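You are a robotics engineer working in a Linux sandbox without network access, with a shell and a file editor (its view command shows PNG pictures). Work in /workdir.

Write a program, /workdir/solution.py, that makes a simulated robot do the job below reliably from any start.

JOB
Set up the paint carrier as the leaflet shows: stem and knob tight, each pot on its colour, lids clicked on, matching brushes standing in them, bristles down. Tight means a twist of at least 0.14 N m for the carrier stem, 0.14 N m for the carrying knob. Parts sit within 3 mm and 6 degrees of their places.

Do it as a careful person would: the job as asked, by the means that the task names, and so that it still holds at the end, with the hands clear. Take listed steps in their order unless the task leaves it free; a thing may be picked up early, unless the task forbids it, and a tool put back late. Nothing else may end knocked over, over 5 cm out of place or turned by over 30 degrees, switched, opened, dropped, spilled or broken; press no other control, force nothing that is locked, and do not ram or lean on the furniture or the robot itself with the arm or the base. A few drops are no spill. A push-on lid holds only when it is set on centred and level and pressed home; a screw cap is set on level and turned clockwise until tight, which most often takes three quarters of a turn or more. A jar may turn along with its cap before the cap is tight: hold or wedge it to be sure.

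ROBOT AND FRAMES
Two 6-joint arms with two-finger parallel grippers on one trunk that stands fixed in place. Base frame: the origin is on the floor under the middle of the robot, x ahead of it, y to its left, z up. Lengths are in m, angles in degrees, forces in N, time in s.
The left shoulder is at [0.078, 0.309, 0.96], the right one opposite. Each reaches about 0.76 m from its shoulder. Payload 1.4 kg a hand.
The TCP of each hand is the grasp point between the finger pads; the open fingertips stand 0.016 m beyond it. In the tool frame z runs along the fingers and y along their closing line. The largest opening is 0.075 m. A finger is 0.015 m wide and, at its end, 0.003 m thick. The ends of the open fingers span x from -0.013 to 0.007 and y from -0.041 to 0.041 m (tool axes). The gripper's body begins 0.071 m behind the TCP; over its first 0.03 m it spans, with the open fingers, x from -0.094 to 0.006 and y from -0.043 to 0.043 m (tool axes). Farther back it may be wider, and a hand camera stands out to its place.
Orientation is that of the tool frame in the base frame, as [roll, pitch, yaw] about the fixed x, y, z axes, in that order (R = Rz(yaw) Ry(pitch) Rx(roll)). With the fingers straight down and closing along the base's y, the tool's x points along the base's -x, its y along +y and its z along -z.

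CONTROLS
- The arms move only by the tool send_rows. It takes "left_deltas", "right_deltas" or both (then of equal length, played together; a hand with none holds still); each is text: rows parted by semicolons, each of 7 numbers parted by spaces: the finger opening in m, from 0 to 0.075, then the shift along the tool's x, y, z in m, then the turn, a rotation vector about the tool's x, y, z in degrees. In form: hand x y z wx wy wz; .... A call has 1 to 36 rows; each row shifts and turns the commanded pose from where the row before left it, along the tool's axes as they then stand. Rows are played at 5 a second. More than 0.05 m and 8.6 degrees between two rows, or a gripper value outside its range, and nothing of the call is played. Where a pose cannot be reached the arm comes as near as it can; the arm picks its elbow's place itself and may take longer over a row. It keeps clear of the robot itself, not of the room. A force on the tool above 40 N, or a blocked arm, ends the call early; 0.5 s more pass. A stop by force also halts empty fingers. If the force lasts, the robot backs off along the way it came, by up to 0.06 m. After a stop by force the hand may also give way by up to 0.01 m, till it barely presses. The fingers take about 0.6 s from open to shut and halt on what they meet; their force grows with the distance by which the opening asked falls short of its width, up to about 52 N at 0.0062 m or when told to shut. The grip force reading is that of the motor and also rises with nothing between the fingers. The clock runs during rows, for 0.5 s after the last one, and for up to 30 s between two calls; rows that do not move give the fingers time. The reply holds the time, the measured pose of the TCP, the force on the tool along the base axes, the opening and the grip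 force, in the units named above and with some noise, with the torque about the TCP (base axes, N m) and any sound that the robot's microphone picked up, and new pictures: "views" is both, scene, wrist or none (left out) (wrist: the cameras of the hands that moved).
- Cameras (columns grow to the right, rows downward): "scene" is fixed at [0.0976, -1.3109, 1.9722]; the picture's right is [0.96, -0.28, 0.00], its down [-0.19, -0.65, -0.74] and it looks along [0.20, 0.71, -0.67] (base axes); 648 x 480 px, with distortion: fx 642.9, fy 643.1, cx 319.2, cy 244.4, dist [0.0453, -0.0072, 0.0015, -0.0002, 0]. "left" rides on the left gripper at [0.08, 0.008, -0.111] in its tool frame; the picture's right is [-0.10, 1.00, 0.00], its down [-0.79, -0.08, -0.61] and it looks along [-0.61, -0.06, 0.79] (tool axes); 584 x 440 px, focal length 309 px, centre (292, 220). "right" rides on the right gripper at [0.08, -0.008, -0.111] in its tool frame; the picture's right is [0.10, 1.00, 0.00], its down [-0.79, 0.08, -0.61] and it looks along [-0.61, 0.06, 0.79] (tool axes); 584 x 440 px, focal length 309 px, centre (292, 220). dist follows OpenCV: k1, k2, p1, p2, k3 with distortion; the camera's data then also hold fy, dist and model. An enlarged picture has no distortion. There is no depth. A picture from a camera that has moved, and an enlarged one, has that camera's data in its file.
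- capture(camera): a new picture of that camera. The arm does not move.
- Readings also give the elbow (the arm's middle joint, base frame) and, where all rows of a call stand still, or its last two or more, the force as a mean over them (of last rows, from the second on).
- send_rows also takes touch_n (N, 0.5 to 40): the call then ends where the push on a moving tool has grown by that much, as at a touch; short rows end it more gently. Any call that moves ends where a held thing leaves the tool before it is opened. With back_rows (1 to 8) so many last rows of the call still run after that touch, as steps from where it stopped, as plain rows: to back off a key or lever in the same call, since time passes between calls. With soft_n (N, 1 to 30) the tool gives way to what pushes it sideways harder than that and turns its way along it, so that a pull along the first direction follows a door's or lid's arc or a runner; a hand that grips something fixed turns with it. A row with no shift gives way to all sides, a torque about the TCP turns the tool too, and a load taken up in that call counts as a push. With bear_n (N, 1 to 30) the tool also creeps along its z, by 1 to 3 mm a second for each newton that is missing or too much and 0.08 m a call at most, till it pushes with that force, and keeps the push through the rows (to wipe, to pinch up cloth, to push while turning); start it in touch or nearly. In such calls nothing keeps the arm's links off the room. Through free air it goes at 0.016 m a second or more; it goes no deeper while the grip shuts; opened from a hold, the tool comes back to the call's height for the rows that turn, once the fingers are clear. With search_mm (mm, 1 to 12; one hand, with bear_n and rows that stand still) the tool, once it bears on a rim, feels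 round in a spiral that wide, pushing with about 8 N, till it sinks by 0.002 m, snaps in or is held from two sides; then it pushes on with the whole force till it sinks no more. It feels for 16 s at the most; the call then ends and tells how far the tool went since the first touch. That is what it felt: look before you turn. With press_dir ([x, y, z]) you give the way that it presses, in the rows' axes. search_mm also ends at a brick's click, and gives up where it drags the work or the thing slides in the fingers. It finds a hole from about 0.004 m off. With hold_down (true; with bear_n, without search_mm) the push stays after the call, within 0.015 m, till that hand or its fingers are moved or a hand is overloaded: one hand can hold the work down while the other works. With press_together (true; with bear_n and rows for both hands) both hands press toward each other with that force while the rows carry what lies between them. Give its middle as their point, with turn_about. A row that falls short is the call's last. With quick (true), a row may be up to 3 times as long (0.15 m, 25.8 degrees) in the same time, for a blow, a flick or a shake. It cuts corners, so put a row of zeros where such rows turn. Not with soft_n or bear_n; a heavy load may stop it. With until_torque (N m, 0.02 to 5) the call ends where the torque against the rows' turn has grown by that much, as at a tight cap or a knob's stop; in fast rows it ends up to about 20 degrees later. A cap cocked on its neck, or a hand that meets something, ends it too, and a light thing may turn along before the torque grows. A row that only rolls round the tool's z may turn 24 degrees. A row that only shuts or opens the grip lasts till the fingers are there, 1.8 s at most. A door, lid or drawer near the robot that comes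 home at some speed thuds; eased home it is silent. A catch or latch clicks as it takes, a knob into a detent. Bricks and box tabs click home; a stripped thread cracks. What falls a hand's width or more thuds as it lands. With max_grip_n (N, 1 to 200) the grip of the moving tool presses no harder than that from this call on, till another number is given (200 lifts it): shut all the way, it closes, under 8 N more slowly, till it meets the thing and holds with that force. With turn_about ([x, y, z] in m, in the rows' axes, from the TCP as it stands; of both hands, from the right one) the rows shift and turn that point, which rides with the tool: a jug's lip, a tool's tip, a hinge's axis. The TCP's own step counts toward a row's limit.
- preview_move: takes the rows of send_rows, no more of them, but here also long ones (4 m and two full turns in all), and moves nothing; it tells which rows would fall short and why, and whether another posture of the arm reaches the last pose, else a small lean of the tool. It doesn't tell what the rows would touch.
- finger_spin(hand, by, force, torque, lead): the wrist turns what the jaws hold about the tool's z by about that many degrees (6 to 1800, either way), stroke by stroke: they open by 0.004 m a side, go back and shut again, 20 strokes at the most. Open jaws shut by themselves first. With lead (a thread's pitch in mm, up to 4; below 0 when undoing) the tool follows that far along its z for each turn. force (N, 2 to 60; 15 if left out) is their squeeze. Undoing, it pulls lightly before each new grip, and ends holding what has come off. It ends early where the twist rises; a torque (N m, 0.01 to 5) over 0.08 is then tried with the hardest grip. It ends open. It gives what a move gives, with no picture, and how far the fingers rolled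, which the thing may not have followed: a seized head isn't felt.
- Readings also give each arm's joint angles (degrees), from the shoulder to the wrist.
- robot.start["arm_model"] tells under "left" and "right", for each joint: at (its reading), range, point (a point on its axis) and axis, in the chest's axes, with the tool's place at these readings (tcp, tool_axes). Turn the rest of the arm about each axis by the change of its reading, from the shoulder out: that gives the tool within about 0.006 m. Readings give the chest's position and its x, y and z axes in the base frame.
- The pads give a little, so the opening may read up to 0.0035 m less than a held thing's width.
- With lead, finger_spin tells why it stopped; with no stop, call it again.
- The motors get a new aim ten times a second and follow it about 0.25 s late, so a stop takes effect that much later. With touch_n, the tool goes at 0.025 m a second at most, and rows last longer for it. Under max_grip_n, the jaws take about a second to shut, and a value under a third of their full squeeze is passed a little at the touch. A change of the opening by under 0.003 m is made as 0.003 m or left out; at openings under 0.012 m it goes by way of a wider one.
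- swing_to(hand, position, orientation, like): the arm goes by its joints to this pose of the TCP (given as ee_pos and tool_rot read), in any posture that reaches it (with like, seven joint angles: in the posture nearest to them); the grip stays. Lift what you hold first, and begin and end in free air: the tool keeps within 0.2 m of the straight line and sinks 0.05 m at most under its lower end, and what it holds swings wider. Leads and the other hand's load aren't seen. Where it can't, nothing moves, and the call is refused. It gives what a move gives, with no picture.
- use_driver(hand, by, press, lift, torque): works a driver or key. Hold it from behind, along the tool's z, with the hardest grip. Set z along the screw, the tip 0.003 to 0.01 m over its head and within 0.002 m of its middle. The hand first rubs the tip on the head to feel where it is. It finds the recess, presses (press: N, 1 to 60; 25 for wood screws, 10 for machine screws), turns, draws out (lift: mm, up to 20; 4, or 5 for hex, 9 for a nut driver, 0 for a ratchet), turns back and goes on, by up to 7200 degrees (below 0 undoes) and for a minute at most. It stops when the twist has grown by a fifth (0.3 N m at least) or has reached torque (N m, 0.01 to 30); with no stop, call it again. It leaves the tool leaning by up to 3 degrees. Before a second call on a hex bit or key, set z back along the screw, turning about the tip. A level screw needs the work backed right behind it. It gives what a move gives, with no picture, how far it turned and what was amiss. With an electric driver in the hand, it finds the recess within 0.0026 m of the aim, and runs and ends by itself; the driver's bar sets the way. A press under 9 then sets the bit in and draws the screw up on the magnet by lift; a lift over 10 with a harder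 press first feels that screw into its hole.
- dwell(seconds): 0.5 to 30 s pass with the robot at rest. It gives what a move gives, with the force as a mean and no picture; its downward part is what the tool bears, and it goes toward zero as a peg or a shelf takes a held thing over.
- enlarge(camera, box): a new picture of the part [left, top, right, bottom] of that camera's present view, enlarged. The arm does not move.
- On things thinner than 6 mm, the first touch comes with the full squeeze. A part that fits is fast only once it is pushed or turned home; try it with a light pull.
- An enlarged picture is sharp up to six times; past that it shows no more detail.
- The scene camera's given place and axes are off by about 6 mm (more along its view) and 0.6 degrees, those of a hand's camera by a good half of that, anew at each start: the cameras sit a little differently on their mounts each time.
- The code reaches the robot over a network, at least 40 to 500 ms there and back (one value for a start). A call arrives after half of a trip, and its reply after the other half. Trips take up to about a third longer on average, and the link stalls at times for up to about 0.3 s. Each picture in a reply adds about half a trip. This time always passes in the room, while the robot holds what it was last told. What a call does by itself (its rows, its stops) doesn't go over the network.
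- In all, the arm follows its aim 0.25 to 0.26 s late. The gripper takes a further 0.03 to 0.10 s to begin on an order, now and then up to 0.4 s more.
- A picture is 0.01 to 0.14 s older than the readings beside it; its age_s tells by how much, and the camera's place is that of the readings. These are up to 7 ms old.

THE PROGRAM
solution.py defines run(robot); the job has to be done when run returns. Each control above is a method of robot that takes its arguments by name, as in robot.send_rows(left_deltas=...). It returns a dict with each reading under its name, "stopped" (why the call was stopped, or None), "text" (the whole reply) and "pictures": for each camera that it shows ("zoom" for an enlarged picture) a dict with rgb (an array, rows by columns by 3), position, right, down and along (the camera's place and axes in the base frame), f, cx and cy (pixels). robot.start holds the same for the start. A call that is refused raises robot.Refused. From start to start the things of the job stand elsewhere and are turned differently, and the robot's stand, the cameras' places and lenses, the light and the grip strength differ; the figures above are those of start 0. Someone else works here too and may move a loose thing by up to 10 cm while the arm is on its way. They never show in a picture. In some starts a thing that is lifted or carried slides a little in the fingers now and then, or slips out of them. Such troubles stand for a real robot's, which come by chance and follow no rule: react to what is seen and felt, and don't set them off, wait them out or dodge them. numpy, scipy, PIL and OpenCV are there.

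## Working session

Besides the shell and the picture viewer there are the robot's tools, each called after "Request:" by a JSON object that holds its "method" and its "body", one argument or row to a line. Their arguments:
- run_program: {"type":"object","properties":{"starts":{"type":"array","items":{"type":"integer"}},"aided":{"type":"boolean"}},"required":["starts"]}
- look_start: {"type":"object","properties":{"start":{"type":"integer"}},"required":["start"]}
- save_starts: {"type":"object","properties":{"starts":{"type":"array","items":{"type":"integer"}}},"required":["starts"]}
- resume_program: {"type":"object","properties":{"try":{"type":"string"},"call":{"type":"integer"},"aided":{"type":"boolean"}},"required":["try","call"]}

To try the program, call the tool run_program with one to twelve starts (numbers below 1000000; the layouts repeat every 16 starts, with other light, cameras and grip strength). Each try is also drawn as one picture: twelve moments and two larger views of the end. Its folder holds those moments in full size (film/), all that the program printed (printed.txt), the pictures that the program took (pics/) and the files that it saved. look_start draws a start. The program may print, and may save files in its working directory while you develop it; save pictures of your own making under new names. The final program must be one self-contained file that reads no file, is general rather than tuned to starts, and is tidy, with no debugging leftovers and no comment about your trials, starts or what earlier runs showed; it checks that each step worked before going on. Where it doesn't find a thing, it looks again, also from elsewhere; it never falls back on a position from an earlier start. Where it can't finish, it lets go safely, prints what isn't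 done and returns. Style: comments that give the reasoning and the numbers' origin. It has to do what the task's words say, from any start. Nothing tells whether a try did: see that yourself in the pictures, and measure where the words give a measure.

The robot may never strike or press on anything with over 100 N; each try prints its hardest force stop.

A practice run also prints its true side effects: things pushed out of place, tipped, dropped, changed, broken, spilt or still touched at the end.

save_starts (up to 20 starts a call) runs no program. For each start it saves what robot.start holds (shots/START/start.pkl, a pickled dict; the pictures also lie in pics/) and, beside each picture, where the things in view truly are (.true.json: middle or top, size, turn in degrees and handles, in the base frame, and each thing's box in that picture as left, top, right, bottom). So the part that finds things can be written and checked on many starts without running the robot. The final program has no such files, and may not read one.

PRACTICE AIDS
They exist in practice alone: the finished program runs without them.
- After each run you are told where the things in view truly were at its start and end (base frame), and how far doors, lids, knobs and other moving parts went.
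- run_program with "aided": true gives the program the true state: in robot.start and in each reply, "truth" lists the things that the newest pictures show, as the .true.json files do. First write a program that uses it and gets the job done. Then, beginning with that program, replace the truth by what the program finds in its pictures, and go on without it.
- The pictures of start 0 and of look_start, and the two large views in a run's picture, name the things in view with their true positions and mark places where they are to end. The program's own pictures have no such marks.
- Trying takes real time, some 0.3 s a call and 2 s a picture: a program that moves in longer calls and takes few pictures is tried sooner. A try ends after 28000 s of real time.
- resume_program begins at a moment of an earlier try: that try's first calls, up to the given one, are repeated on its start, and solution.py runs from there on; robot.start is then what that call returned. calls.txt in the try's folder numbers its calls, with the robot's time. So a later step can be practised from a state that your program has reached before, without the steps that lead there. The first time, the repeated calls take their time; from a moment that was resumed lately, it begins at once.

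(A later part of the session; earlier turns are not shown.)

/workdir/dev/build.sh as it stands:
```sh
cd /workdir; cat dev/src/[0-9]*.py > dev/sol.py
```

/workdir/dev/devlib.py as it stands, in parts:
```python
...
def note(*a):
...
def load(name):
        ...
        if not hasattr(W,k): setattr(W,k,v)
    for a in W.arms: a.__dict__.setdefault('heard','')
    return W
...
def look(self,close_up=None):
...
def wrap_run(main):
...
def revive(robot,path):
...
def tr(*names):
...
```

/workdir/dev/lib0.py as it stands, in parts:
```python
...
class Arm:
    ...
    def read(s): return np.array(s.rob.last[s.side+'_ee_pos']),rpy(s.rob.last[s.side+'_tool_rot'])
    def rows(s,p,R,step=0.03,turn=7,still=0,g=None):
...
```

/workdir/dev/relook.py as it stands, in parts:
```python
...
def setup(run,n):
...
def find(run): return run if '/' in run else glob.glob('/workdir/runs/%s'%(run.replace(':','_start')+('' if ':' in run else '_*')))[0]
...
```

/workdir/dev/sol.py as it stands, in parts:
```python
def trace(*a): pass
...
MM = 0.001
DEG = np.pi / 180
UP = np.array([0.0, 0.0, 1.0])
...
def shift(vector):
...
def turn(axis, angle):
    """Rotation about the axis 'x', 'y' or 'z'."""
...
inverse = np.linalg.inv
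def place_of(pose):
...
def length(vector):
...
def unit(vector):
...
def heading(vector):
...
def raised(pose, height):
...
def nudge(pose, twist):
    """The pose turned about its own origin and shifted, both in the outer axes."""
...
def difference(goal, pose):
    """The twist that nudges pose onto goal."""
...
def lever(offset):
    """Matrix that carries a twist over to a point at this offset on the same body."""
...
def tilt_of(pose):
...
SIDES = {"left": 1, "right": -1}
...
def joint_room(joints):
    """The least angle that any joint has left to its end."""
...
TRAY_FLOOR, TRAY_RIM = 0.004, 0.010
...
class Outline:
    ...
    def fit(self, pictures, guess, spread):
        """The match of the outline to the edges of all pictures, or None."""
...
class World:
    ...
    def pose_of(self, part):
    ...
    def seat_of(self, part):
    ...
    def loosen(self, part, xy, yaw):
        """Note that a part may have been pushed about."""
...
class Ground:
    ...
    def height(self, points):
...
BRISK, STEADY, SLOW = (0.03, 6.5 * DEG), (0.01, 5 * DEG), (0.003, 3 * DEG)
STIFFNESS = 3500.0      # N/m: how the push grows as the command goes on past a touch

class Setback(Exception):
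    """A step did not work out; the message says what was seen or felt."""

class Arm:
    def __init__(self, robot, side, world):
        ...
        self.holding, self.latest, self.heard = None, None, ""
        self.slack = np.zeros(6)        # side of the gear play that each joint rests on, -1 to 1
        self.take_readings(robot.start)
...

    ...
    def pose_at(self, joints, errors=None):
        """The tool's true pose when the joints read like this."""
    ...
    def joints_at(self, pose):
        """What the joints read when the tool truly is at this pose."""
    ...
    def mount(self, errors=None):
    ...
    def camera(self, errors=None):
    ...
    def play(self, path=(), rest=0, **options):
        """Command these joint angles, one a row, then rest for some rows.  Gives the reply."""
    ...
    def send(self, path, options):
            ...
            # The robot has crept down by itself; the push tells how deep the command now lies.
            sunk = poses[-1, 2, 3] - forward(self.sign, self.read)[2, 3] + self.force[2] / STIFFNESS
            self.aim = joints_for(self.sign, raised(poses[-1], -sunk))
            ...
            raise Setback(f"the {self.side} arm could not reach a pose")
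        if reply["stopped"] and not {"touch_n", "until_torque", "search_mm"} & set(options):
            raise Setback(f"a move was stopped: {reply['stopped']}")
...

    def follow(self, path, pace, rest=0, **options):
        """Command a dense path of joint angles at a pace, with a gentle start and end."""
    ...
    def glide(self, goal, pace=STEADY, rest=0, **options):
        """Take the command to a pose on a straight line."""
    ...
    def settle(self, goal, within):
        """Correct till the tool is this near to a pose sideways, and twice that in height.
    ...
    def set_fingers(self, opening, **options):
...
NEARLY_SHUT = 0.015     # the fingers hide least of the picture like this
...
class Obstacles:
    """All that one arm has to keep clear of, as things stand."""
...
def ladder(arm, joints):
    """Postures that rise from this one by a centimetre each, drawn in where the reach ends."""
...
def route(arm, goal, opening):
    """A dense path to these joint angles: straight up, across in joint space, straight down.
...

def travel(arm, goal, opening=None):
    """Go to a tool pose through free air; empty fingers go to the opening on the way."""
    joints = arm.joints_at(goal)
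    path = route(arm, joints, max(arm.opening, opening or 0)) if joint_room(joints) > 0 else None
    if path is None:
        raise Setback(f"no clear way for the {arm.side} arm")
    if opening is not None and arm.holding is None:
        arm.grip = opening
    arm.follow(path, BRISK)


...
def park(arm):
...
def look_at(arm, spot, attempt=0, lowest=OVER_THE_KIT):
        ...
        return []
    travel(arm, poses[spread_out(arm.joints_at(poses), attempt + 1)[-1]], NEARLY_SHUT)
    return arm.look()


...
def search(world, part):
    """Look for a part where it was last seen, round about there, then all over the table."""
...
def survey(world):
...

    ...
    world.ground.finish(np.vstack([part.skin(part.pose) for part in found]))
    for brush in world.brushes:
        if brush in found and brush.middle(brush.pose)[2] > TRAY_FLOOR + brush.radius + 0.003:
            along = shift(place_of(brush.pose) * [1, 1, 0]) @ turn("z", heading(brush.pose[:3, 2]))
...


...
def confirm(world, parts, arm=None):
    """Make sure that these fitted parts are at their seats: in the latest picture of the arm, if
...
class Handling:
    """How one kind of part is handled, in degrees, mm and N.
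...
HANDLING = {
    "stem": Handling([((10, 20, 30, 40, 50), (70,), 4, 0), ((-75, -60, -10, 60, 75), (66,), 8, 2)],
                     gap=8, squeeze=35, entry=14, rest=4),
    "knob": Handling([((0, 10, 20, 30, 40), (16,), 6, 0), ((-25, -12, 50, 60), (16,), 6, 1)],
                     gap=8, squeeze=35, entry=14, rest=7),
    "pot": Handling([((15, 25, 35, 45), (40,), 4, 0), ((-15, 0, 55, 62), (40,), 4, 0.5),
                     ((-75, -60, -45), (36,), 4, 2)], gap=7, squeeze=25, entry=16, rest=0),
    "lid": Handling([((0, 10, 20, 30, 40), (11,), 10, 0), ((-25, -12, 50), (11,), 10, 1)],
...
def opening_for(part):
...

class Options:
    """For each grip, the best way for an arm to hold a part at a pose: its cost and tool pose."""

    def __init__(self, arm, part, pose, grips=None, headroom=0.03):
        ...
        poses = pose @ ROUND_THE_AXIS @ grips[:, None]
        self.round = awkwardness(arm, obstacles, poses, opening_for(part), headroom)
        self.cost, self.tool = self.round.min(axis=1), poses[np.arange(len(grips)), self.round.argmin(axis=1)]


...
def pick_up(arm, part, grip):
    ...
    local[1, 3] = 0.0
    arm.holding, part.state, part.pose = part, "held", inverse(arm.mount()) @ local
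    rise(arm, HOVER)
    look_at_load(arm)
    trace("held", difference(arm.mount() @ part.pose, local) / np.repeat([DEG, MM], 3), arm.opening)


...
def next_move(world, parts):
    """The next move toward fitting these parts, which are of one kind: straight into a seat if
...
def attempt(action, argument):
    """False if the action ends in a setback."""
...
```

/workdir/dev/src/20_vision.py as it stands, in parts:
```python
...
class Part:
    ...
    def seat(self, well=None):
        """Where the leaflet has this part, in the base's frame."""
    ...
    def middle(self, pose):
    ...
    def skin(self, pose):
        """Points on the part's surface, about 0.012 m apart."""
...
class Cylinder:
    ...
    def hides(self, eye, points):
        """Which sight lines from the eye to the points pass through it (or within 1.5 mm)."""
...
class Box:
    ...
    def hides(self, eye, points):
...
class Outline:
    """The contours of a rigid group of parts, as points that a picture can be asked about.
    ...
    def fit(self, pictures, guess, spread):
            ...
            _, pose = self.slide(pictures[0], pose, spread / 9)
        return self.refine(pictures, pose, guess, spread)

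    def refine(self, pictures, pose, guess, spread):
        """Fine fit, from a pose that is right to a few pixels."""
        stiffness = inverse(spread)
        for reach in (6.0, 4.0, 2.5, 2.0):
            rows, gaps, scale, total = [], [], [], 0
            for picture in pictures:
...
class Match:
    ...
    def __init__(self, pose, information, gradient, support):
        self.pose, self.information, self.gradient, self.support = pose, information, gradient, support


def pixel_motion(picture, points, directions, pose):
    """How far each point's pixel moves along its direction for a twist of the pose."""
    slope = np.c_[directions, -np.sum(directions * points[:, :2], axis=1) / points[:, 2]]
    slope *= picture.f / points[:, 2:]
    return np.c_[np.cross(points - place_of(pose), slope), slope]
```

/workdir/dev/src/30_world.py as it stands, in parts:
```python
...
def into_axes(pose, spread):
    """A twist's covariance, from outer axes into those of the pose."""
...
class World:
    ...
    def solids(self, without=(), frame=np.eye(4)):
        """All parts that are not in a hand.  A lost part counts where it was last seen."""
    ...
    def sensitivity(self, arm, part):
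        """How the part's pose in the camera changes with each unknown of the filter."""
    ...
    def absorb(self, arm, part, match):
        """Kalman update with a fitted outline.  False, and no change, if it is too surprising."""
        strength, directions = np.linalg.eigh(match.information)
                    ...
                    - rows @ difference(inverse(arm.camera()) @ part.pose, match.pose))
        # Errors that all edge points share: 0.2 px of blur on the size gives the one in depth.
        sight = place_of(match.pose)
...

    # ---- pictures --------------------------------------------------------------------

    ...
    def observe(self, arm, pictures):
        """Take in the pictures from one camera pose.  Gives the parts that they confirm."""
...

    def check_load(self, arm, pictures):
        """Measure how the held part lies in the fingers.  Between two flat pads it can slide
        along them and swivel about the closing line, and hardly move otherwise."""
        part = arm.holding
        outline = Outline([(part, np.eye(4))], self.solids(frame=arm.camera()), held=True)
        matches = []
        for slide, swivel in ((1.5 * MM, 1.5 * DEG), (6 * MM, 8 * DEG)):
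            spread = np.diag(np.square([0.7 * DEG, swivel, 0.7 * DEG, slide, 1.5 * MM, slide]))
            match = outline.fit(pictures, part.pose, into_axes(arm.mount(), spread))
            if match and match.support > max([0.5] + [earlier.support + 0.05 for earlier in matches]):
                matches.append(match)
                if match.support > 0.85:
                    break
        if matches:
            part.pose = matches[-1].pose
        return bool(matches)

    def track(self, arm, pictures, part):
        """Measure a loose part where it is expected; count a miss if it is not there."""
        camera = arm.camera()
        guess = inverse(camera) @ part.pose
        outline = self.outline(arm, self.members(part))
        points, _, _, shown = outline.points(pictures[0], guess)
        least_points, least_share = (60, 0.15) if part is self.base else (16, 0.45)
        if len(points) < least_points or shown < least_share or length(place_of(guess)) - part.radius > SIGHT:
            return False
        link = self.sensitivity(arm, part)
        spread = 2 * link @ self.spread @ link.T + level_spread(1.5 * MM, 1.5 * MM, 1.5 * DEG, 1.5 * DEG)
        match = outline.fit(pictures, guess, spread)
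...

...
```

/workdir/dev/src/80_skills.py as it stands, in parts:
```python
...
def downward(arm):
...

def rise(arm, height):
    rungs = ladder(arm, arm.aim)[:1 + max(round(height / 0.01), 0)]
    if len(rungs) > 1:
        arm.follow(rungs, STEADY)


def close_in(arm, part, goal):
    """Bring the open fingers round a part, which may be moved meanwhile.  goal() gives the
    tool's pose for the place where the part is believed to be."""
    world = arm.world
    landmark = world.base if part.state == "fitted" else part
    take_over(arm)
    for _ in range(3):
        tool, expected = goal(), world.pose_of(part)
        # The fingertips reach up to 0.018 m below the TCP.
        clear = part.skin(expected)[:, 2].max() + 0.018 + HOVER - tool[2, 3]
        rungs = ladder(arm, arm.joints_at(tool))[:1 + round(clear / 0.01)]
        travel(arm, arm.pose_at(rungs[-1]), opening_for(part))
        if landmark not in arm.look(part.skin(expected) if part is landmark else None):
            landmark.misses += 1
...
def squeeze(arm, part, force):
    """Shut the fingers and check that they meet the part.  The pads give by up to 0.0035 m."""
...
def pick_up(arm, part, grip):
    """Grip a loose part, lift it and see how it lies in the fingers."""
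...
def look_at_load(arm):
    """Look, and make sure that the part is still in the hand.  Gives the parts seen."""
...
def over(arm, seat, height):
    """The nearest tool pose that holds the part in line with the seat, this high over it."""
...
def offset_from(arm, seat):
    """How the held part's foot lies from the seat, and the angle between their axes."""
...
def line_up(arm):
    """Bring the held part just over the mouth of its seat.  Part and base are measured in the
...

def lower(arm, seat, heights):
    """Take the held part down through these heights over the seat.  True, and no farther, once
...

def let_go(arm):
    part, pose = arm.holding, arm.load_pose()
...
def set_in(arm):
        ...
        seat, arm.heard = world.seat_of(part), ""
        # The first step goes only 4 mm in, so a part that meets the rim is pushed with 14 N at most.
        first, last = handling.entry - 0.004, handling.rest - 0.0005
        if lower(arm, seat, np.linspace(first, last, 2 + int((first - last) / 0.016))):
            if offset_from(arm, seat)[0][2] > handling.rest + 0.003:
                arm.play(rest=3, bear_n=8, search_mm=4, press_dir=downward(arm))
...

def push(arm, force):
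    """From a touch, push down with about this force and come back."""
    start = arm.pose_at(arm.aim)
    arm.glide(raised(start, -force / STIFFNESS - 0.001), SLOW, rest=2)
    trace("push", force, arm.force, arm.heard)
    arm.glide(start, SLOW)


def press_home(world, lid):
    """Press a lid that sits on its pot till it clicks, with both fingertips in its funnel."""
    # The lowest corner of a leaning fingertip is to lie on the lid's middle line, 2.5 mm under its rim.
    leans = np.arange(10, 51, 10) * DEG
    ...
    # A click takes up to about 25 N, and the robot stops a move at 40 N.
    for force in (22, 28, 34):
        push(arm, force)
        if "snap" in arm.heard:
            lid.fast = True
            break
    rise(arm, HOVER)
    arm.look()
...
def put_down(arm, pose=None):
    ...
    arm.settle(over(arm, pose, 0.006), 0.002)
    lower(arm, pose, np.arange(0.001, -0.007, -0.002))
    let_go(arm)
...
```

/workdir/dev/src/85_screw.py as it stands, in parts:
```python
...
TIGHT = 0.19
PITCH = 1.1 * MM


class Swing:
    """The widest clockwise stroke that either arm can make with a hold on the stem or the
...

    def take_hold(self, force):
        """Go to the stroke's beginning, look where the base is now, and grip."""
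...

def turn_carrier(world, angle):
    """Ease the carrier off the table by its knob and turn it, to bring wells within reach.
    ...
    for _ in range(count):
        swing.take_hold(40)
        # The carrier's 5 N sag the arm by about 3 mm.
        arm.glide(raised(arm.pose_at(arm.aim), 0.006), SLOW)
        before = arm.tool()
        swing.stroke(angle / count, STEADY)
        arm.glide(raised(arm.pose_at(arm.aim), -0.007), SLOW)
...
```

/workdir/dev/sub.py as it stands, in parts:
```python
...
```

```bash
cd /workdir; python - <<'E'
import sys; sys.path.insert(0,'dev')
from sub import sub
sub('20','''        return self.refine(pictures, pose, guess, spread)

    def refine(self, pictures, pose, guess, spread):
        """Fine fit, from a pose that is right to a few pixels."""
        stiffness = inverse(spread)
        for reach in (6.0, 4.0, 2.5, 2.0):
''','''        return self.refine(pictures, pose, guess, spread, (6.0, 4.0, 2.5, 2.0))

    def refine(self, pictures, pose, guess, spread, reaches):
        """Fine fit in rounds, each of which seeks the edges within so many pixels."""
        stiffness = inverse(spread)
        for reach in reaches:
''','''        self.pose, self.information, self.gradient, self.support = pose, information, gradient, support
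''','''        self.pose, self.information, self.gradient, self.support = pose, information, gradient, support

    def shared_errors(self, part, focal):
        """Covariance of the errors that all edge points have in common.  Sheen (0.1 mm) and blur
        (0.2 px) change the seeming size, and so the depth; the round knob hardly shows its tilt."""
        sight = part.middle(self.pose)
        depth = sight * (0.002 + (0.1 * MM + 0.2 * length(sight) / focal) / max(part.radius, 0.025))
        tilt = {"base": 0.2, "knob": 4.0}.get(part.kind, 0.7) * DEG
        to_foot = lever(place_of(self.pose) - sight)
        return to_foot @ block_diag(np.eye(3) * tilt ** 2,
                                    np.eye(3) * (0.0012 * length(sight)) ** 2 + np.outer(depth, depth)) @ to_foot.T
''')
s=open('dev/src/30_world.py').read()
a=s.index('        # Errors that all edge points share'); b=s.index('    # ---- pictures ---')
s=s[:a]+'''        noise = rows @ match.shared_errors(part, arm.focal) @ rows.T + np.eye(6)
        return self.update(rows @ self.sensitivity(arm, part), surprise, noise)

    def ground_part(self, part):
        """Kalman update with the fact that a loose part rests on the table or on a tray."""
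        lowest = part.skin(part.pose)[:, 2].min()
        floor = min(self.ground.height(part.middle(part.pose)), TRAY_FLOOR)
        link = np.eye(len(self.spread))[[self.slot[part].stop - 1]]
        self.update(link, np.array([floor - lowest]), np.array([[(0.3 * MM) ** 2]]))

    def update(self, link, surprise, noise):
        """False, and no change, if the measurement is too surprising."""
        expected = inverse(link @ self.spread @ link.T + noise)
        if surprise @ expected @ surprise > 12 + 3 * len(surprise):
            return False
        gain = self.spread @ link.T @ expected
        change = gain @ surprise
        self.spread -= gain @ link @ self.spread
        self.spread = (self.spread + self.spread.T) / 2
        for side in SIDES:
            self.errors[side] += change[self.slot[side]]
        for part in self.parts:
            if part.state == "loose":
                part.pose = nudge(part.pose, change[self.slot[part]])
        return True

'''+s[b:]
s=s.replace('"""Kalman update with a fitted outline.  False, and no change, if it is too surprising."""','"""Kalman update with a fitted outline."""')
a=s.index('    def check_load'); b=s.index('    def track(')
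s=s[:a]+'''    def check_load(self, arm, pictures):
        """Measure how the held part lies in the fingers.  Between two flat pads it can slide
        along them and swivel about the closing line, and hardly move otherwise.  It counts as
        having slid only if its outline fits clearly better elsewhere."""
        part, tool = arm.holding, inverse(arm.mount())
        outline = Outline([(part, np.eye(4))], self.solids(frame=arm.camera()), held=True)

        def spread_for(slide):
            spread = np.diag(np.square([0.7 * DEG, slide * DEG / MM, 0.7 * DEG, slide, min(slide, 1.5 * MM), slide]))
            to_foot = lever(place_of(part.pose) - place_of(tool))
            return to_foot @ into_axes(arm.mount(), spread) @ to_foot.T

        spread = spread_for(arm.load_doubt)
        match = outline.refine(pictures, part.pose, part.pose, spread, (2 + 2 * arm.load_doubt / MM, 2.5, 2.0))
        to_beat = match.support + 0.1 if match else 0.0
        for swivel in (0, 10, -10, 20, -20, 30, -30) if to_beat < 0.9 else ():
            rival = outline.fit(pictures, tool @ turn("y", swivel * DEG) @ arm.mount() @ part.pose, spread_for(5 * MM))
            if rival and rival.support > to_beat:
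                match, spread, to_beat = rival, spread_for(8 * MM), rival.support + 0.03
        if match is None or match.support < 0.5:
            return False
        gain = spread @ inverse(spread + match.shared_errors(part, arm.focal))
        change = gain @ difference(match.pose, part.pose)
        trace("load", "%.2f" % match.support, *((change / np.repeat([DEG, MM], 3),) if length(change[3:]) > MM else ()))
        part.pose, arm.load_doubt = nudge(part.pose, change), 0.3 * MM
        return True

'''+s[b:]
open('dev/src/30_world.py','w').write(s)
sub('40','''        self.slack = np.zeros(6)  ''','''        self.load_doubt = 0.0           # how far the held part may have slid since it was last seen
        self.slack = np.zeros(6)  ''')
sub('60','''    for brush in world.brushes:
        if brush in found''','''    for part in found:
        if part.kind not in ("base", "brush"):
            world.ground_part(part)
    for brush in world.brushes:
        if brush in found''')
sub('80','''inverse(arm.mount()) @ local
    rise''','''inverse(arm.mount()) @ local
    arm.load_doubt = 1.5 * MM
    rise''')
s=open('dev/devlib.py').read().replace("a.__dict__.setdefault('heard','')","a.__dict__.setdefault('heard',''); a.__dict__.setdefault('load_doubt',.0003)"); open('dev/devlib.py','w').write(s)
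E
sh dev/build.sh
cat > dev/hfit.py <<'E'
# held fits, chained from the grasp pose, against truth
import sys; sys.path.insert(0,'/workdir/dev')
from relook import *
import re
TR=[]; sol.trace=lambda *a:TR.append(a)
def views(arg):
    run=find(arg); log=pickle.load(open(run+'/log.pkl','rb')); L=[l for l in open(run+'/notes.txt').read().split('\n') if '] load ' not in l]
    for l,nx in zip(L,L[1:]):
        if ' look ' in l and re.search(r'\] (line_up|in|held) ',nx):
            n=int(l.split()[3]); yield n,nx.split()[2],log[n][2].get('truth') or [],*setup(run,n)
if __name__=='__main__':
  for arg in sys.argv[1:]:
    for n,what,T,W,a,pics in views(arg):
        p=a.holding
        if what=='held': G=p.pose; a.load_doubt=.0015; print('\n',str(p),'lean %.0f'%(np.arctan2(*(a.mount()@G)[[0,2],2]*[1,-1])/DEG),end=': ')
        else: p.pose=P
        W.observe(a,pics); P=p.pose; s=unit(p.middle(G)); d=p.middle(P)-p.middle(G); e=''
        b=[t for t in T if 'base' in t['name']]
        if b and what!='held':
            Q=a.camera()@P; rel=p.middle(Q)+(.007*Q[:3,2] if p.kind=='stem' else 0)-place_of(W.base.pose); c=np.array(b[0]['centre'])-.021*UP
            t=min(T,key=lambda t:length(t['centre']-c-rel))
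            if p.kind in t['name']: e=' E%.1f'%((rel-(t['centre']-c))@(a.camera()[:3,:3]@s)/MM)
        print('%d%s s%s a%.1f r%.0f%s'%(n,what[0],TR[-1][1] if TR else '-',d@s/MM,(a.mount()[:3,:3]@difference(P,G)[:3]/DEG)[1],e),end=' | '); TR.clear()
E
python dev/hfit.py 019:4 019:0
```

```text
 stem lean -10: 124h s0.91 a-0.1 r0 | 133l s0.83 a-0.1 r0 E0.0 | 139l s0.83 a-0.1 r0 E0.1 | 147l s0.84 a-0.1 r0 E0.3 | 151l s0.83 a-0.1 r0 E0.4 | 155i s0.81 a-0.1 r0 E0.1 | 
 knob lean 25: 222h s0.95 a-0.1 r-0 | 233l s0.95 a-0.1 r-0 | 239l s0.96 a-0.1 r-0 | 243l s0.96 a-0.1 r-0 | 247i s0.97 a-0.1 r-0 | 
 purple pot lean -15: 370h s0.81 a-0.6 r-1 | 380l s0.92 a-0.6 r-1 E-0.2 | 384i s0.91 a-0.7 r-1 E0.9 | 
 blue pot lean -15: 399h s0.88 a-2.0 r-0 | 410l s0.90 a-2.0 r-0 E1.0 | 418l s0.96 a-1.9 r-0 E0.8 | 425l s0.93 a-1.9 r-0 E1.1 | 430i s0.96 a-1.9 r0 E1.6 | 
 blue pot lean -0: 458h s0.88 a-0.4 r-0 | 466l s0.90 a-0.5 r-0 E1.5 | 470i s0.89 a-0.5 r-0 E1.4 | 
 red pot lean -45: 486h s0.90 a-2.7 r2 | 495l s0.80 a-2.7 r2 E0.3 | 499i s0.89 a-2.8 r1 E0.7 | 
 green pot lean -15: 513h s0.95 a-1.0 r-0 | 523l s0.93 a-1.0 r-0 E0.9 | 531l s0.96 a-1.0 r-0 E0.9 | 535i s0.90 a-1.0 r-0 E2.0 | 
 yellow pot lean -45: 551h s0.76 a-0.8 r1 | 562l s0.82 a-0.9 r1 E0.4 | 567l s0.87 a-1.0 r1 E0.7 | 
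 yellow pot lean -45: 600h s0.85 a-1.7 r2 | 611l s0.89 a-1.8 r2 E0.3 | 615i s0.80 a-8.4 r8 E0.1 | 
 lid lean -10: 631h s0.95 a1.0 r-0 | 642l s0.99 a1.0 r-0 E1.4 | 645l s0.99 a1.0 r-0 E1.7 | 649i s0.99 a1.0 r-0 E2.4 | 
 stem lean -40: 78h s0.91 a-1.1 r0 | 86l s0.85 a-1.1 r0 | 88l s0.83 a-1.2 r0 | 92l s0.88 a-1.2 r0 | 97i s0.91 a-4.1 r8 | 118l s0.83 a-0.7 r1 | 123l s0.85 a-0.7 r1 | 128i s0.91 a-4.6 r8 | 
 knob lean -10: 232h s0.88 a0.1 r1 | 241l s0.89 a0.0 r1 | 249l s0.90 a0.0 r1 | 256l s0.89 a0.0 r1 | 260i s0.89 a-1.7 r-1 | 
```

```bash
cd /workdir; python - <<'E'
import sys; sys.path.insert(0,'dev')
from sub import sub
sub('50','''def travel(arm, goal, opening=None):
    """Go to a tool pose through free air; empty fingers go to the opening on the way."""
    joints = arm.joints_at(goal)
    path = route(arm, joints, max(arm.opening, opening or 0)) if joint_room(joints) > 0 else None
    if path is None:
        raise Setback(f"no clear way for the {arm.side} arm")
    if opening is not None and arm.holding is None:
        arm.grip = opening
    arm.follow(path, BRISK)
''','''def rise(arm, height):
    rungs = ladder(arm, arm.aim)[:1 + max(round(height / 0.01), 0)]
    if len(rungs) > 1:
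        arm.follow(rungs, STEADY)


def travel(arm, goal, opening=NEARLY_SHUT):
    """Go to a tool pose through free air.  Empty fingers first rise gently from whatever stands
    between them, and go to the opening on the way."""
    if arm.holding is None:
        gaps = [Obstacles(arm).gaps(ladder(arm, arm.aim), width)[0] for width in (arm.opening, opening, 0.0)]
        rise(arm, 0.01 * np.argmax(np.min(gaps, axis=0) > 0.008))
        arm.grip = opening
    joints = arm.joints_at(goal)
    path = route(arm, joints, max(arm.opening, arm.grip)) if joint_room(joints) > 0 else None
    if path is None:
        raise Setback(f"no clear way for the {arm.side} arm")
    arm.follow(path, BRISK)
''')
sub('60',', NEARLY_SHUT)\n    return arm.look()',')\n    return arm.look()')
sub('70','''class Options:''','''def blind_share(arm, part, pose, tools):
    """The share of the part that stem and knob hide from the camera, for each tool pose."""
    world = arm.world
    posts = [post.solids(world.pose_of(post))[0] for post in (world.stem, world.knob)
             if post.state == "fitted" and post is not part]
    if not posts or length(place_of(pose) - place_of(world.base.pose)) > 0.25:
        return 0.0
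    eyes = place_of(tools @ arm.mount()).reshape(-1, 3)
    hidden = [np.any([post.hides(point, eyes) for post in posts], axis=0) for point in part.skin(pose)[::5]]
    return np.mean(hidden, axis=0).reshape(tools.shape[:-2])


class Options:''','''opening_for(part), headroom)
''','''opening_for(part), headroom)
        self.round += np.square(blind_share(arm, part, raised(pose, headroom / 2), raised(poses, headroom / 2)) / 0.25)
''','gap=7, squeeze=25, entry=16','gap=7, squeeze=45, entry=16','"pot": Handling([((15, 25, 35, 45), (40,), 4, 0), ((-15, 0, 55, 62), (40,), 4, 0.5),','"pot": Handling([((15, 25, 35, 45), (38,), 4, 0), ((-15, 0, 55, 62), (38,), 4, 0.5),')
s=open('dev/src/80_skills.py').read()
a=s.index('def rise('); b=s.index('def close_in'); s=s[:a]+s[b:]
a=s.index('def lower('); b=s.index('def let_go')
s=s[:a]+'''def lower(arm, seat, mouth, floor):
    """Take the held part down through a mouth to a floor (heights over the seat).  True, and no
    farther, once it bears on something: the push has grown by twice what the joints' friction feigns.
    Round the mouth the steps are short, since a hard push on the rim swivels a part in the fingers."""
    free = arm.force[2]
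    for _ in range(12):
        offset = offset_from(arm, seat)[0]
        if offset[2] < floor + 0.5 * MM:
            break
        step = -UP * (0.0025 if offset[2] > mouth - 0.005 else max(offset[2] - floor, 0.0015))
        if offset[2] > mouth:
            step[:2] = -0.6 * offset[:2]
        arm.glide(shift(step) @ arm.pose_at(arm.aim), SLOW, rest=2)
        trace("lower", offset_from(arm, seat)[0] / MM, arm.force, free)
        if arm.force[2] - free > 4:
            arm.load_doubt = 1 * MM
            return True
    return False


'''+s[b:]
s=s.replace('''        # The first step goes only 4 mm in, so a part that meets the rim is pushed with 14 N at most.
        first, last = handling.entry - 0.004, handling.rest - 0.0005
        if lower(arm, seat, np.linspace(first, last, 2 + int((first - last) / 0.016))):
''','''        if lower(arm, seat, handling.entry, handling.rest):
''').replace('lower(arm, pose, np.arange(0.001, -0.007, -0.002))','lower(arm, pose, 0.0, -0.006)')
a=s.index('def push('); b=s.index('def press_home')
s=s[:a]+'''def push(arm, force):
    """From a touch or nearly, press down step by step till a click or this force, and ease off."""
    start, free, depth = arm.pose_at(arm.aim), min(arm.force[2], 2.0), 0.0
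    while "snap" not in arm.heard and arm.force[2] - free < force and depth < 0.005 + force / SOFTEST:
        depth += max((force + free - arm.force[2]) / STIFFEST, 0.0015)
        arm.glide(raised(start, -depth), SLOW, rest=2)
        trace("push", force, depth / MM, arm.force, arm.tool()[2, 3] / MM, arm.heard)
    arm.glide(raised(arm.pose_at(arm.aim), depth - start[2, 3] + arm.tool()[2, 3]), SLOW)


'''+s[b:]
s=s.replace('''    for force in (22, 28, 34):
        push(arm, force)
        if "snap" in arm.heard:
            lid.fast = True
            break
''','''    push(arm, 32)
    lid.fast = "snap" in arm.heard
''')
open('dev/src/80_skills.py','w').write(s)
sub('40','''STIFFNESS = 3500.0      # N/m: how the push grows as the command goes on past a touch''','''SOFTEST, STIFFEST = 1000.0, 5000.0      # N/m: how the push grows as the command goes on past a touch''','self.force[2] / STIFFNESS','2 * self.force[2] / (SOFTEST + STIFFEST)')
s=open('dev/src/85_screw.py').read()
a=s.index('    def take_hold('); b=s.index('def turn_carrier')
s=s[:a]+'''    def wind_back(self, angle):
        """Take the open hand to this angle before the stroke's end, and look where the base is now."""
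        arm, goal = self.arm, max(self.angle - angle, 0.0)
        if self.turned is None:
            close_in(arm, self.part, lambda: self.tool(goal))
        else:
            arm.follow(np.r_[[arm.aim], arm.joints_at(self.tool(np.linspace(self.turned, goal, 20)))], BRISK)
            if self.world.base not in arm.look() or length(place_of(self.tool(goal)) - place_of(arm.tool())) > 0.015:
                raise Setback("the base is not seen where it was")
            arm.settle(self.tool(goal), 0.0015)
        self.turned = goal

    def stroke(self, pace, **options):
        """Turn the command clockwise to the stroke's end, keeping whatever it leads the tool by."""
        command = self.arm.pose_at(self.arm.aim)
        axis = shift(place_of(command) + place_of(self.axis()) - place_of(self.tool(self.turned)))
        poses = axis @ turn("z", np.linspace(0, self.turned - self.angle, 20)) @ inverse(axis) @ command
        self.turned = self.angle
        self.arm.follow(self.arm.joints_at(poses), pace, **options)

    def let_go(self):
        self.arm.set_fingers(opening_for(self.part))

    def twist(self, angle):
        """One stroke of screwing.  Gives the twist at its end; infinite if the pads have lost
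        their hold on the way, which they do on a part that has stopped turning."""
        self.wind_back(angle)
        squeeze(self.arm, self.part, CLUTCH / self.part.radius)
        try:
            # A light push starts the thread, follows it down, and keeps the base from turning along.
            self.stroke(BRISK if angle > TRIAL else STEADY, bear_n=5, press_dir=downward(self.arm))
            twist = self.arm.torque[2]
        except GripLost:
            twist, self.turned = np.inf, None
        trace("stroke %.0f" % (heading(self.world.base.pose[:3, 0]) / DEG), self.arm.force, twist, (place_of(self.arm.tool()) - place_of(self.tool(self.angle))) / MM)
        self.let_go()
        if twist > TIGHT:
            self.world.loosen(self.world.base, 0.002, 10 * DEG)
        return twist


def screw_down(world, part):
    """Turn the stem or the knob till it is down on its seat and a second, short stroke also finds
    it tight.  The twist is always read in the same posture, so the joints' friction is the same
    each time, and a stroke with open fingers shows how much it is."""
    swing = Swing(world, part)
    swing.wind_back(TRIAL)
    swing.stroke(STEADY)
    tight = TIGHT + swing.arm.torque[2]
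    trace("swing", swing.arm.side, swing.angle / DEG, 180 - tilt_of(swing.grip) / DEG, tight)
    strokes = int(2 * np.pi * (HANDLING[part.kind].rest / PITCH + 3) / swing.angle)
    if not any(swing.twist(swing.angle) > tight and swing.twist(TRIAL) > tight for _ in range(strokes)):
        raise Setback(f"the {part} does not come tight")
    part.fast, part.pose = True, part.seat()
    swing.arm.look()
    confirm(world, [part], swing.arm)


'''+s[b:]
s=s.replace('''        swing.take_hold(40)
''','''        swing.wind_back(angle / count)
        squeeze(arm, world.knob, 40)
''').replace('swing.stroke(angle / count, STEADY)','swing.stroke(STEADY)').replace('PITCH = 1.1 * MM\n','PITCH = 1.1 * MM\n# Enough to wind up the soft arm; on longer strokes, slipping pads creep off a tight part.\nTRIAL = 40 * DEG\n')
open('dev/src/85_screw.py','w').write(s)
sub('40','''class Arm:''','''class GripLost(Setback):
    """The robot reports that what the fingers held has left them."""


class Arm:''','''        if reply["stopped"] and not {"touch_n", "until_torque", "search_mm"} & set(options):''','''        if "left the tool" in str(reply["stopped"]):
            raise GripLost(f"the {self.side} fingers lost their hold")
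        if reply["stopped"] and "search_mm" not in options:''')
E
sh dev/build.sh
cat > solution.py <<'E'
import sys; sys.path.insert(0,'/workdir/dev')
from devlib import *
def main(robot):
    W=revive(robot,'019_start4/s/0538.pkl'); p=W.pots[1]
    W.ground_part(p)
    m=next_move(W,[p]); a=m.arm; note(m.cost,a.side,tilt_of(m.grip)/DEG); pick_up(a,p,m.grip)
    for dx,dy in ((0,0),(1.2,0),(-1.2,0),(2.5,0),(-2.5,0),(0,2),(0,-2)):
        line_up(a); seat=W.seat_of(p); f=unit((place_of(seat)-place_of(a.camera()))*[1,1,0]); s2=shift((dx*f+dy*np.cross(UP,f))*MM)@seat
        note('=== offset',dx,dy); a.settle(over(a,s2,.019),.0005)
        if lower(a,s2,.016,0) and offset_from(a,seat)[0][2]>.003:
            look_at_load(a); note('blocked',offset_from(a,W.seat_of(p))[0]/MM,tr('yellow pot','base'))
            a.play(rest=3,bear_n=4,search_mm=4,press_dir=downward(a)); a.load_doubt=.001
        look_at_load(a); note('RESULT',offset_from(a,W.seat_of(p))[0]/MM,a.force,tr('yellow pot','base'))
        rise(a,.03)
    set_in(a)
    for _ in range(4): attempt(sol.advance,W)
    for a in W.arms: park(a)
run=wrap_run(main)
E
ls runs/019_start4/s | tr '\n' ' '
```

```text
0000.pkl 0113.pkl 0158.pkl 0212.pkl 0250.pkl 0358.pkl 0387.pkl 0448.pkl 0473.pkl 0502.pkl 0538.pkl 0586.pkl 0618.pkl 0654.pkl 0683.pkl 0773.pkl 0863.pkl 0953.pkl 
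```

Request:
{"method": "resume_program", "body": {
  "try": "019_start4",
  "call": 538,
  "aided": true
}}

```text
start 4: the program ran to its end; ended at 1464 s after 207 calls; force stops 0; side effects: carrier pot yellow is still touched; picture: runs/020_start4/film.png
truly, at the start (base frame, m): carrier base middle [0.375, -0.043, 0.761], turned -179.0 degrees; red pot middle [0.448, 0.359, 0.771], turned -89.0 degrees; red stubby brush middle [0.421, -0.309, 0.756], turned -97.0 degrees; yellow pot middle [0.347, 0.185, 0.771], turned -89.0 degrees; yellow stubby brush middle [0.409, -0.404, 0.756], turned -97.0 degrees; green pot middle [0.413, 0.274, 0.771], turned 118.0 degrees; green stubby brush middle [0.426, -0.261, 0.756], turned -97.0 degrees; blue pot middle [0.343, 0.357, 0.771], turned -89.0 degrees; blue stubby brush middle [0.415, -0.356, 0.756], turned -97.0 degrees; purple pot middle [0.421, 0.19, 0.771], turned 161.0 degrees; purple stubby brush middle [0.403, -0.452, 0.756], turned -97.0 degrees; funnel lid middle [0.238, 0.354, 0.752], turned 91.0 degrees; funnel lid middle [0.24, 0.268, 0.752], turned 91.0 degrees; funnel lid middle [0.242, 0.182, 0.752], turned 91.0 degrees; funnel lid middle [0.265, -0.251, 0.752], turned 83.0 degrees; funnel lid middle [0.255, -0.337, 0.752], turned 83.0 degrees
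truly, at the end (base frame, m): carrier base middle [0.341, -0.012, 0.761], turned 164.0 degrees; red pot middle [0.36, 0.053, 0.779], turned 179.0 degrees; red stubby brush middle [0.421, -0.309, 0.756], turned -97.0 degrees; yellow pot middle [0.232, 0.498, 0.987], turned -35.0 degrees; yellow stubby brush middle [0.409, -0.404, 0.756], turned -97.0 degrees; green pot middle [0.288, -0.054, 0.779], turned 9.0 degrees; green stubby brush middle [0.426, -0.261, 0.756], turned -97.0 degrees; blue pot middle [0.365, -0.076, 0.779], turned 137.0 degrees; blue stubby brush middle [0.415, -0.356, 0.756], turned -97.0 degrees; purple pot middle [0.409, -0.01, 0.779], turned 156.0 degrees; purple stubby brush middle [0.403, -0.452, 0.756], turned -97.0 degrees; funnel lid middle [0.238, 0.354, 0.752], turned 91.0 degrees; funnel lid middle [0.24, 0.268, 0.752], turned 91.0 degrees; funnel lid middle [0.242, 0.182, 0.752], turned 91.0 degrees; funnel lid middle [0.265, -0.251, 0.752], turned 83.0 degrees; funnel lid middle [0.255, -0.337, 0.752], turned 83.0 degrees
       ~~~~~~~~~~~~~~^^^^^^^^^^^^^^^^^^^^^^^^^^^^^^^^^^^^^^^^^^^^^^^^
  File "/workdir/dev/sol.py", line 1577, in best_tool_pose
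    raise Setback(f"the {arm.side} hand has no room or reach for this grip on the {part}")
sol.Setback: the left hand has no room or reach for this grip on the yellow pot
```

```bash
cd /workdir; grep -v " look \|load 0...$" runs/020_start4/notes.txt | tr -s ' ' | sed 's/^\[\([0-9]*\) [0-9]*s\]/\1/' | cut -c1-210 | head -90
```

```text
0 1.6187770705360747 left 135.0
15 load 0.82 [ 1.42 0.1 0.05 0.81 0.23 -1.39]
15 held [-0.25 1.4 -0.02 0.59 0.87 -1.24] 0.0469
26 line_up [-0.72 0.69 18.08] 0.4623319842690067
33 line_up [ 0.41 0.32 21.07] 0.13542580000273857
33 === offset 0 0
35 lower [ 0.04 -0.3 16.83] [-0.33 0.89 1.22] 0.47
36 lower [ 0.48 -0.32 14.52] [-0.03 0.07 0.94] 0.47
37 lower [ 0.28 -0.17 13.31] [-5.59 6.16 9.18] 0.47
39 blocked [ 0.56 -0.67 12.81] [('ier base', [0.373, -0.042, 0.761], 172.0, 0), ('llow pot', [0.312, -0.013, 0.792], -117.0, 2)]
40 ! {'stopped': 'stopped in row 3 (left hand): it sank and bears again, or is held from two sides; the commanded pose is now the measured one', 'the left tool went since the first touch': [-0.0003, 0.0007, -0.
42 RESULT [ 0.5 -0.61 -0.3 ] [-1.56 1.62 5.01] [('ier base', [0.373, -0.041, 0.761], 172.0, 0), ('llow pot', [0.312, -0.012, 0.779], -117.0, 0)]
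51 load 0.88 [ 0.82 -0.14 -0.06 -0.04 0.32 -1.27]
51 line_up [-0.03 0.32 19.73] 0.434019021055537
51 === offset 1.2 0
53 lower [-0.25 0.37 17.31] [-0.67 0.88 0.72] 0.24
54 lower [-0.28 0.18 15.49] [-4.55 6.24 8.6 ] 0.24
56 blocked [ 0.46 -0.72 15.96] [('ier base', [0.373, -0.041, 0.761], 172.0, 0), ('llow pot', [0.313, -0.013, 0.794], -117.0, 1)]
57 ! {'stopped': 'stopped in row 3 (left hand): it sank and bears again, or is held from two sides; the commanded pose is now the measured one', 'the left tool went since the first touch': [-0.002, 0.0027, -0.0
59 RESULT [-1.63 1.33 0.39] [-1.78 1.96 4.88] [('ier base', [0.372, -0.041, 0.761], 172.0, 0), ('llow pot', [0.311, -0.011, 0.78], -117.0, 0)]
71 line_up [ 0.74 -1.14 19.85] 0.14477870690160086
79 line_up [-0.81 0.21 19.97] 0.3163550058737584
87 line_up [ 1.72 0.15 20.9 ] 0.1927030231421912
91 line_up [ 0.18 0.61 19.49] 0.42218105119404203
91 === offset -1.2 0
93 lower [ 0.26 0.07 16.19] [-0.64 1.04 0.74] 0.09
94 lower [ 0.24 -0.22 14.5 ] [-3.26 4.29 6.53] 0.09
96 blocked [-0.76 0.57 13.75] [('ier base', [0.372, -0.041, 0.761], 172.0, 0), ('llow pot', [0.312, -0.012, 0.793], -118.0, 1)]
97 ! {'stopped': 'stopped in row 3 (left hand): it sank and bears again, or is held from two sides; the commanded pose is now the measured one', 'the left tool went since the first touch': [-0.001, 0.0018, -0.0
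99 RESULT [-1.47 1.4 0.25] [-1.48 2.26 5.53] [('ier base', [0.372, -0.041, 0.761], 172.0, 0), ('llow pot', [0.311, -0.01, 0.779], -118.0, 0)]
107 line_up [ 0.36 -0.21 20.34] 0.39487557566710624
107 === offset 2.5 0
109 lower [-0.92 0.18 17.86] [0.18 0.45 0.77] 0.81
110 lower [-0.86 0.37 16. ] [-4.75 5.97 10.66] 0.81
112 blocked [ 2.04 -2.24 16.31] [('ier base', [0.372, -0.041, 0.761], 172.0, 0), ('llow pot', [0.313, -0.013, 0.795], -117.0, 1)]
113 ! {'stopped': 'stopped in row 3 (left hand): it sank and bears again, or is held from two sides; the commanded pose is now the measured one', 'the left tool went since the first touch': [-0.0028, 0.0037, -0
115 load 0.92 [ 3.48 -0.23 -0.11 -0.12 -0.6 -2.97]
115 RESULT [-1.23 1.12 0.03] [-1.13 1.55 5.07] [('ier base', [0.371, -0.04, 0.761], 171.0, 0), ('llow pot', [0.31, -0.009, 0.779], -117.0, 0)]
123 line_up [ 0.42 0.16 19.67] 0.5274549491599485
123 === offset -2.5 0
125 lower [ 0.11 -0.1 17.46] [ 0.1 -0.33 1.24] 0.72
126 lower [-0.09 0.39 14.62] [-0.39 0.13 1.54] 0.72
127 lower [ 0.07 0.21 12.64] [-0.34 -0.23 1.39] 0.72
128 lower [ 0.06 -0.05 10.18] [-0.18 0.02 1.28] 0.72
129 lower [ 0.89 -0.24 1.01] [-5.39 5.4 8.12] 0.72
131 load 0.91 [ 1.13 -0.09 0.02 -0. -0.54 -1.03]
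131 RESULT [-1.21 1.86 0.07] [-5.39 5.4 8.12] [('ier base', [0.371, -0.04, 0.761], 171.0, 0), ('llow pot', [0.311, -0.01, 0.779], -119.0, 1)]
142 line_up [ 0.9 -0.38 19.45] 0.1634684197746757
145 line_up [ 0.7 -0.5 19.28] 0.2811665067810484
148 line_up [-0.08 0.25 19.01] 0.22298372205493
148 === offset 0 2
155 lower [ 0.1 0.81 16.57] [-1.62 1.43 2.2 ] 0.95
156 lower [ 1.1 -0.57 16.06] [-4.2 4.06 7.98] 0.95
158 load 0.91 [ 1.58 -0.1 -0.05 -0.08 -0.01 -1.17]
158 blocked [ 2.34 0.91 16.58] [('ier base', [0.371, -0.04, 0.761], 171.0, 0), ('llow pot', [0.314, -0.01, 0.795], -121.0, 3)]
159 ! {'the left tool went since the first touch': [-0.0122, 0.015, -0.014]}
161 load 0.68 [ 6.17 -0.48 -0.02 0.07 0.17 -5.01]
161 RESULT [-10.79 16.16 0.16] [-1.26 1.28 4.51] [('ier base', [0.361, -0.03, 0.761], 168.0, 0), ('llow pot', [0.302, 0.004, 0.782], -122.0, 0)]
180 line_up [ 1.09 -1.65 19.7 ] 0.4715531848152809
185 line_up [-0.13 0.67 20.18] 0.13556471964933353
185 === offset 0 -2
192 lower [-1.06 0.24 16.87] [0.48 0.11 1.02] 0.92
193 lower [-0.07 0.39 14.26] [-1.17 2.42 3.89] 0.92
194 lower [ 1. -0.4 13.81] [-3.87 5.71 9.17] 0.92
196 blocked [-0.42 -1.21 14.38] [('ier base', [0.359, -0.029, 0.761], 167.0, 0), ('llow pot', [0.301, 0.004, 0.794], -117.0, 1)]
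197 ! {'the left tool went since the first touch': [-0.0132, 0.0181, -0.0125]}
199 load 0.63 [ 5.75 -0.47 -0.47 -0.26 1.15 -4.78]
199 RESULT [-15.48 19.36 0.93] [-1.04 1.78 4.78] [('ier base', [0.344, -0.014, 0.761], 165.0, 0), ('llow pot', [0.287, 0.023, 0.782], -118.0, 3)]
207 Traceback (most recent call last):
 File "/workdir/dev/devlib.py", line 68, in run
 try: main(rob)
 ~~~~^^^^^
 File "solution.py", line 15, in main
 set_in(a)
 ~~~~~~^^^
 File "/workdir/dev/sol.py", line 1732, in set_in
 line_up(arm)
 ~~~~~~~^^^^^
 File "/workdir/dev/sol.py", line 1684, in line_up
 travel(arm, raised(best_tool_pose(arm, part, expected, arm.hold(), entry + HOVER), entry + HOVER))
 ~~~~~~~~~~~~~~^^^^^^^^^^^^^^^^^^^^^^^^^^^^^^^^^^^^^^^^^^^^^^^^
 File "/workdir/dev/sol.py", line 1577, in best_tool_pose
 raise Setback(f"the {arm.side} hand has no room or reach for this grip on the {part}")
sol.Setback: the left hand has no room or reach for this grip on the yellow pot

207 END real 452
```

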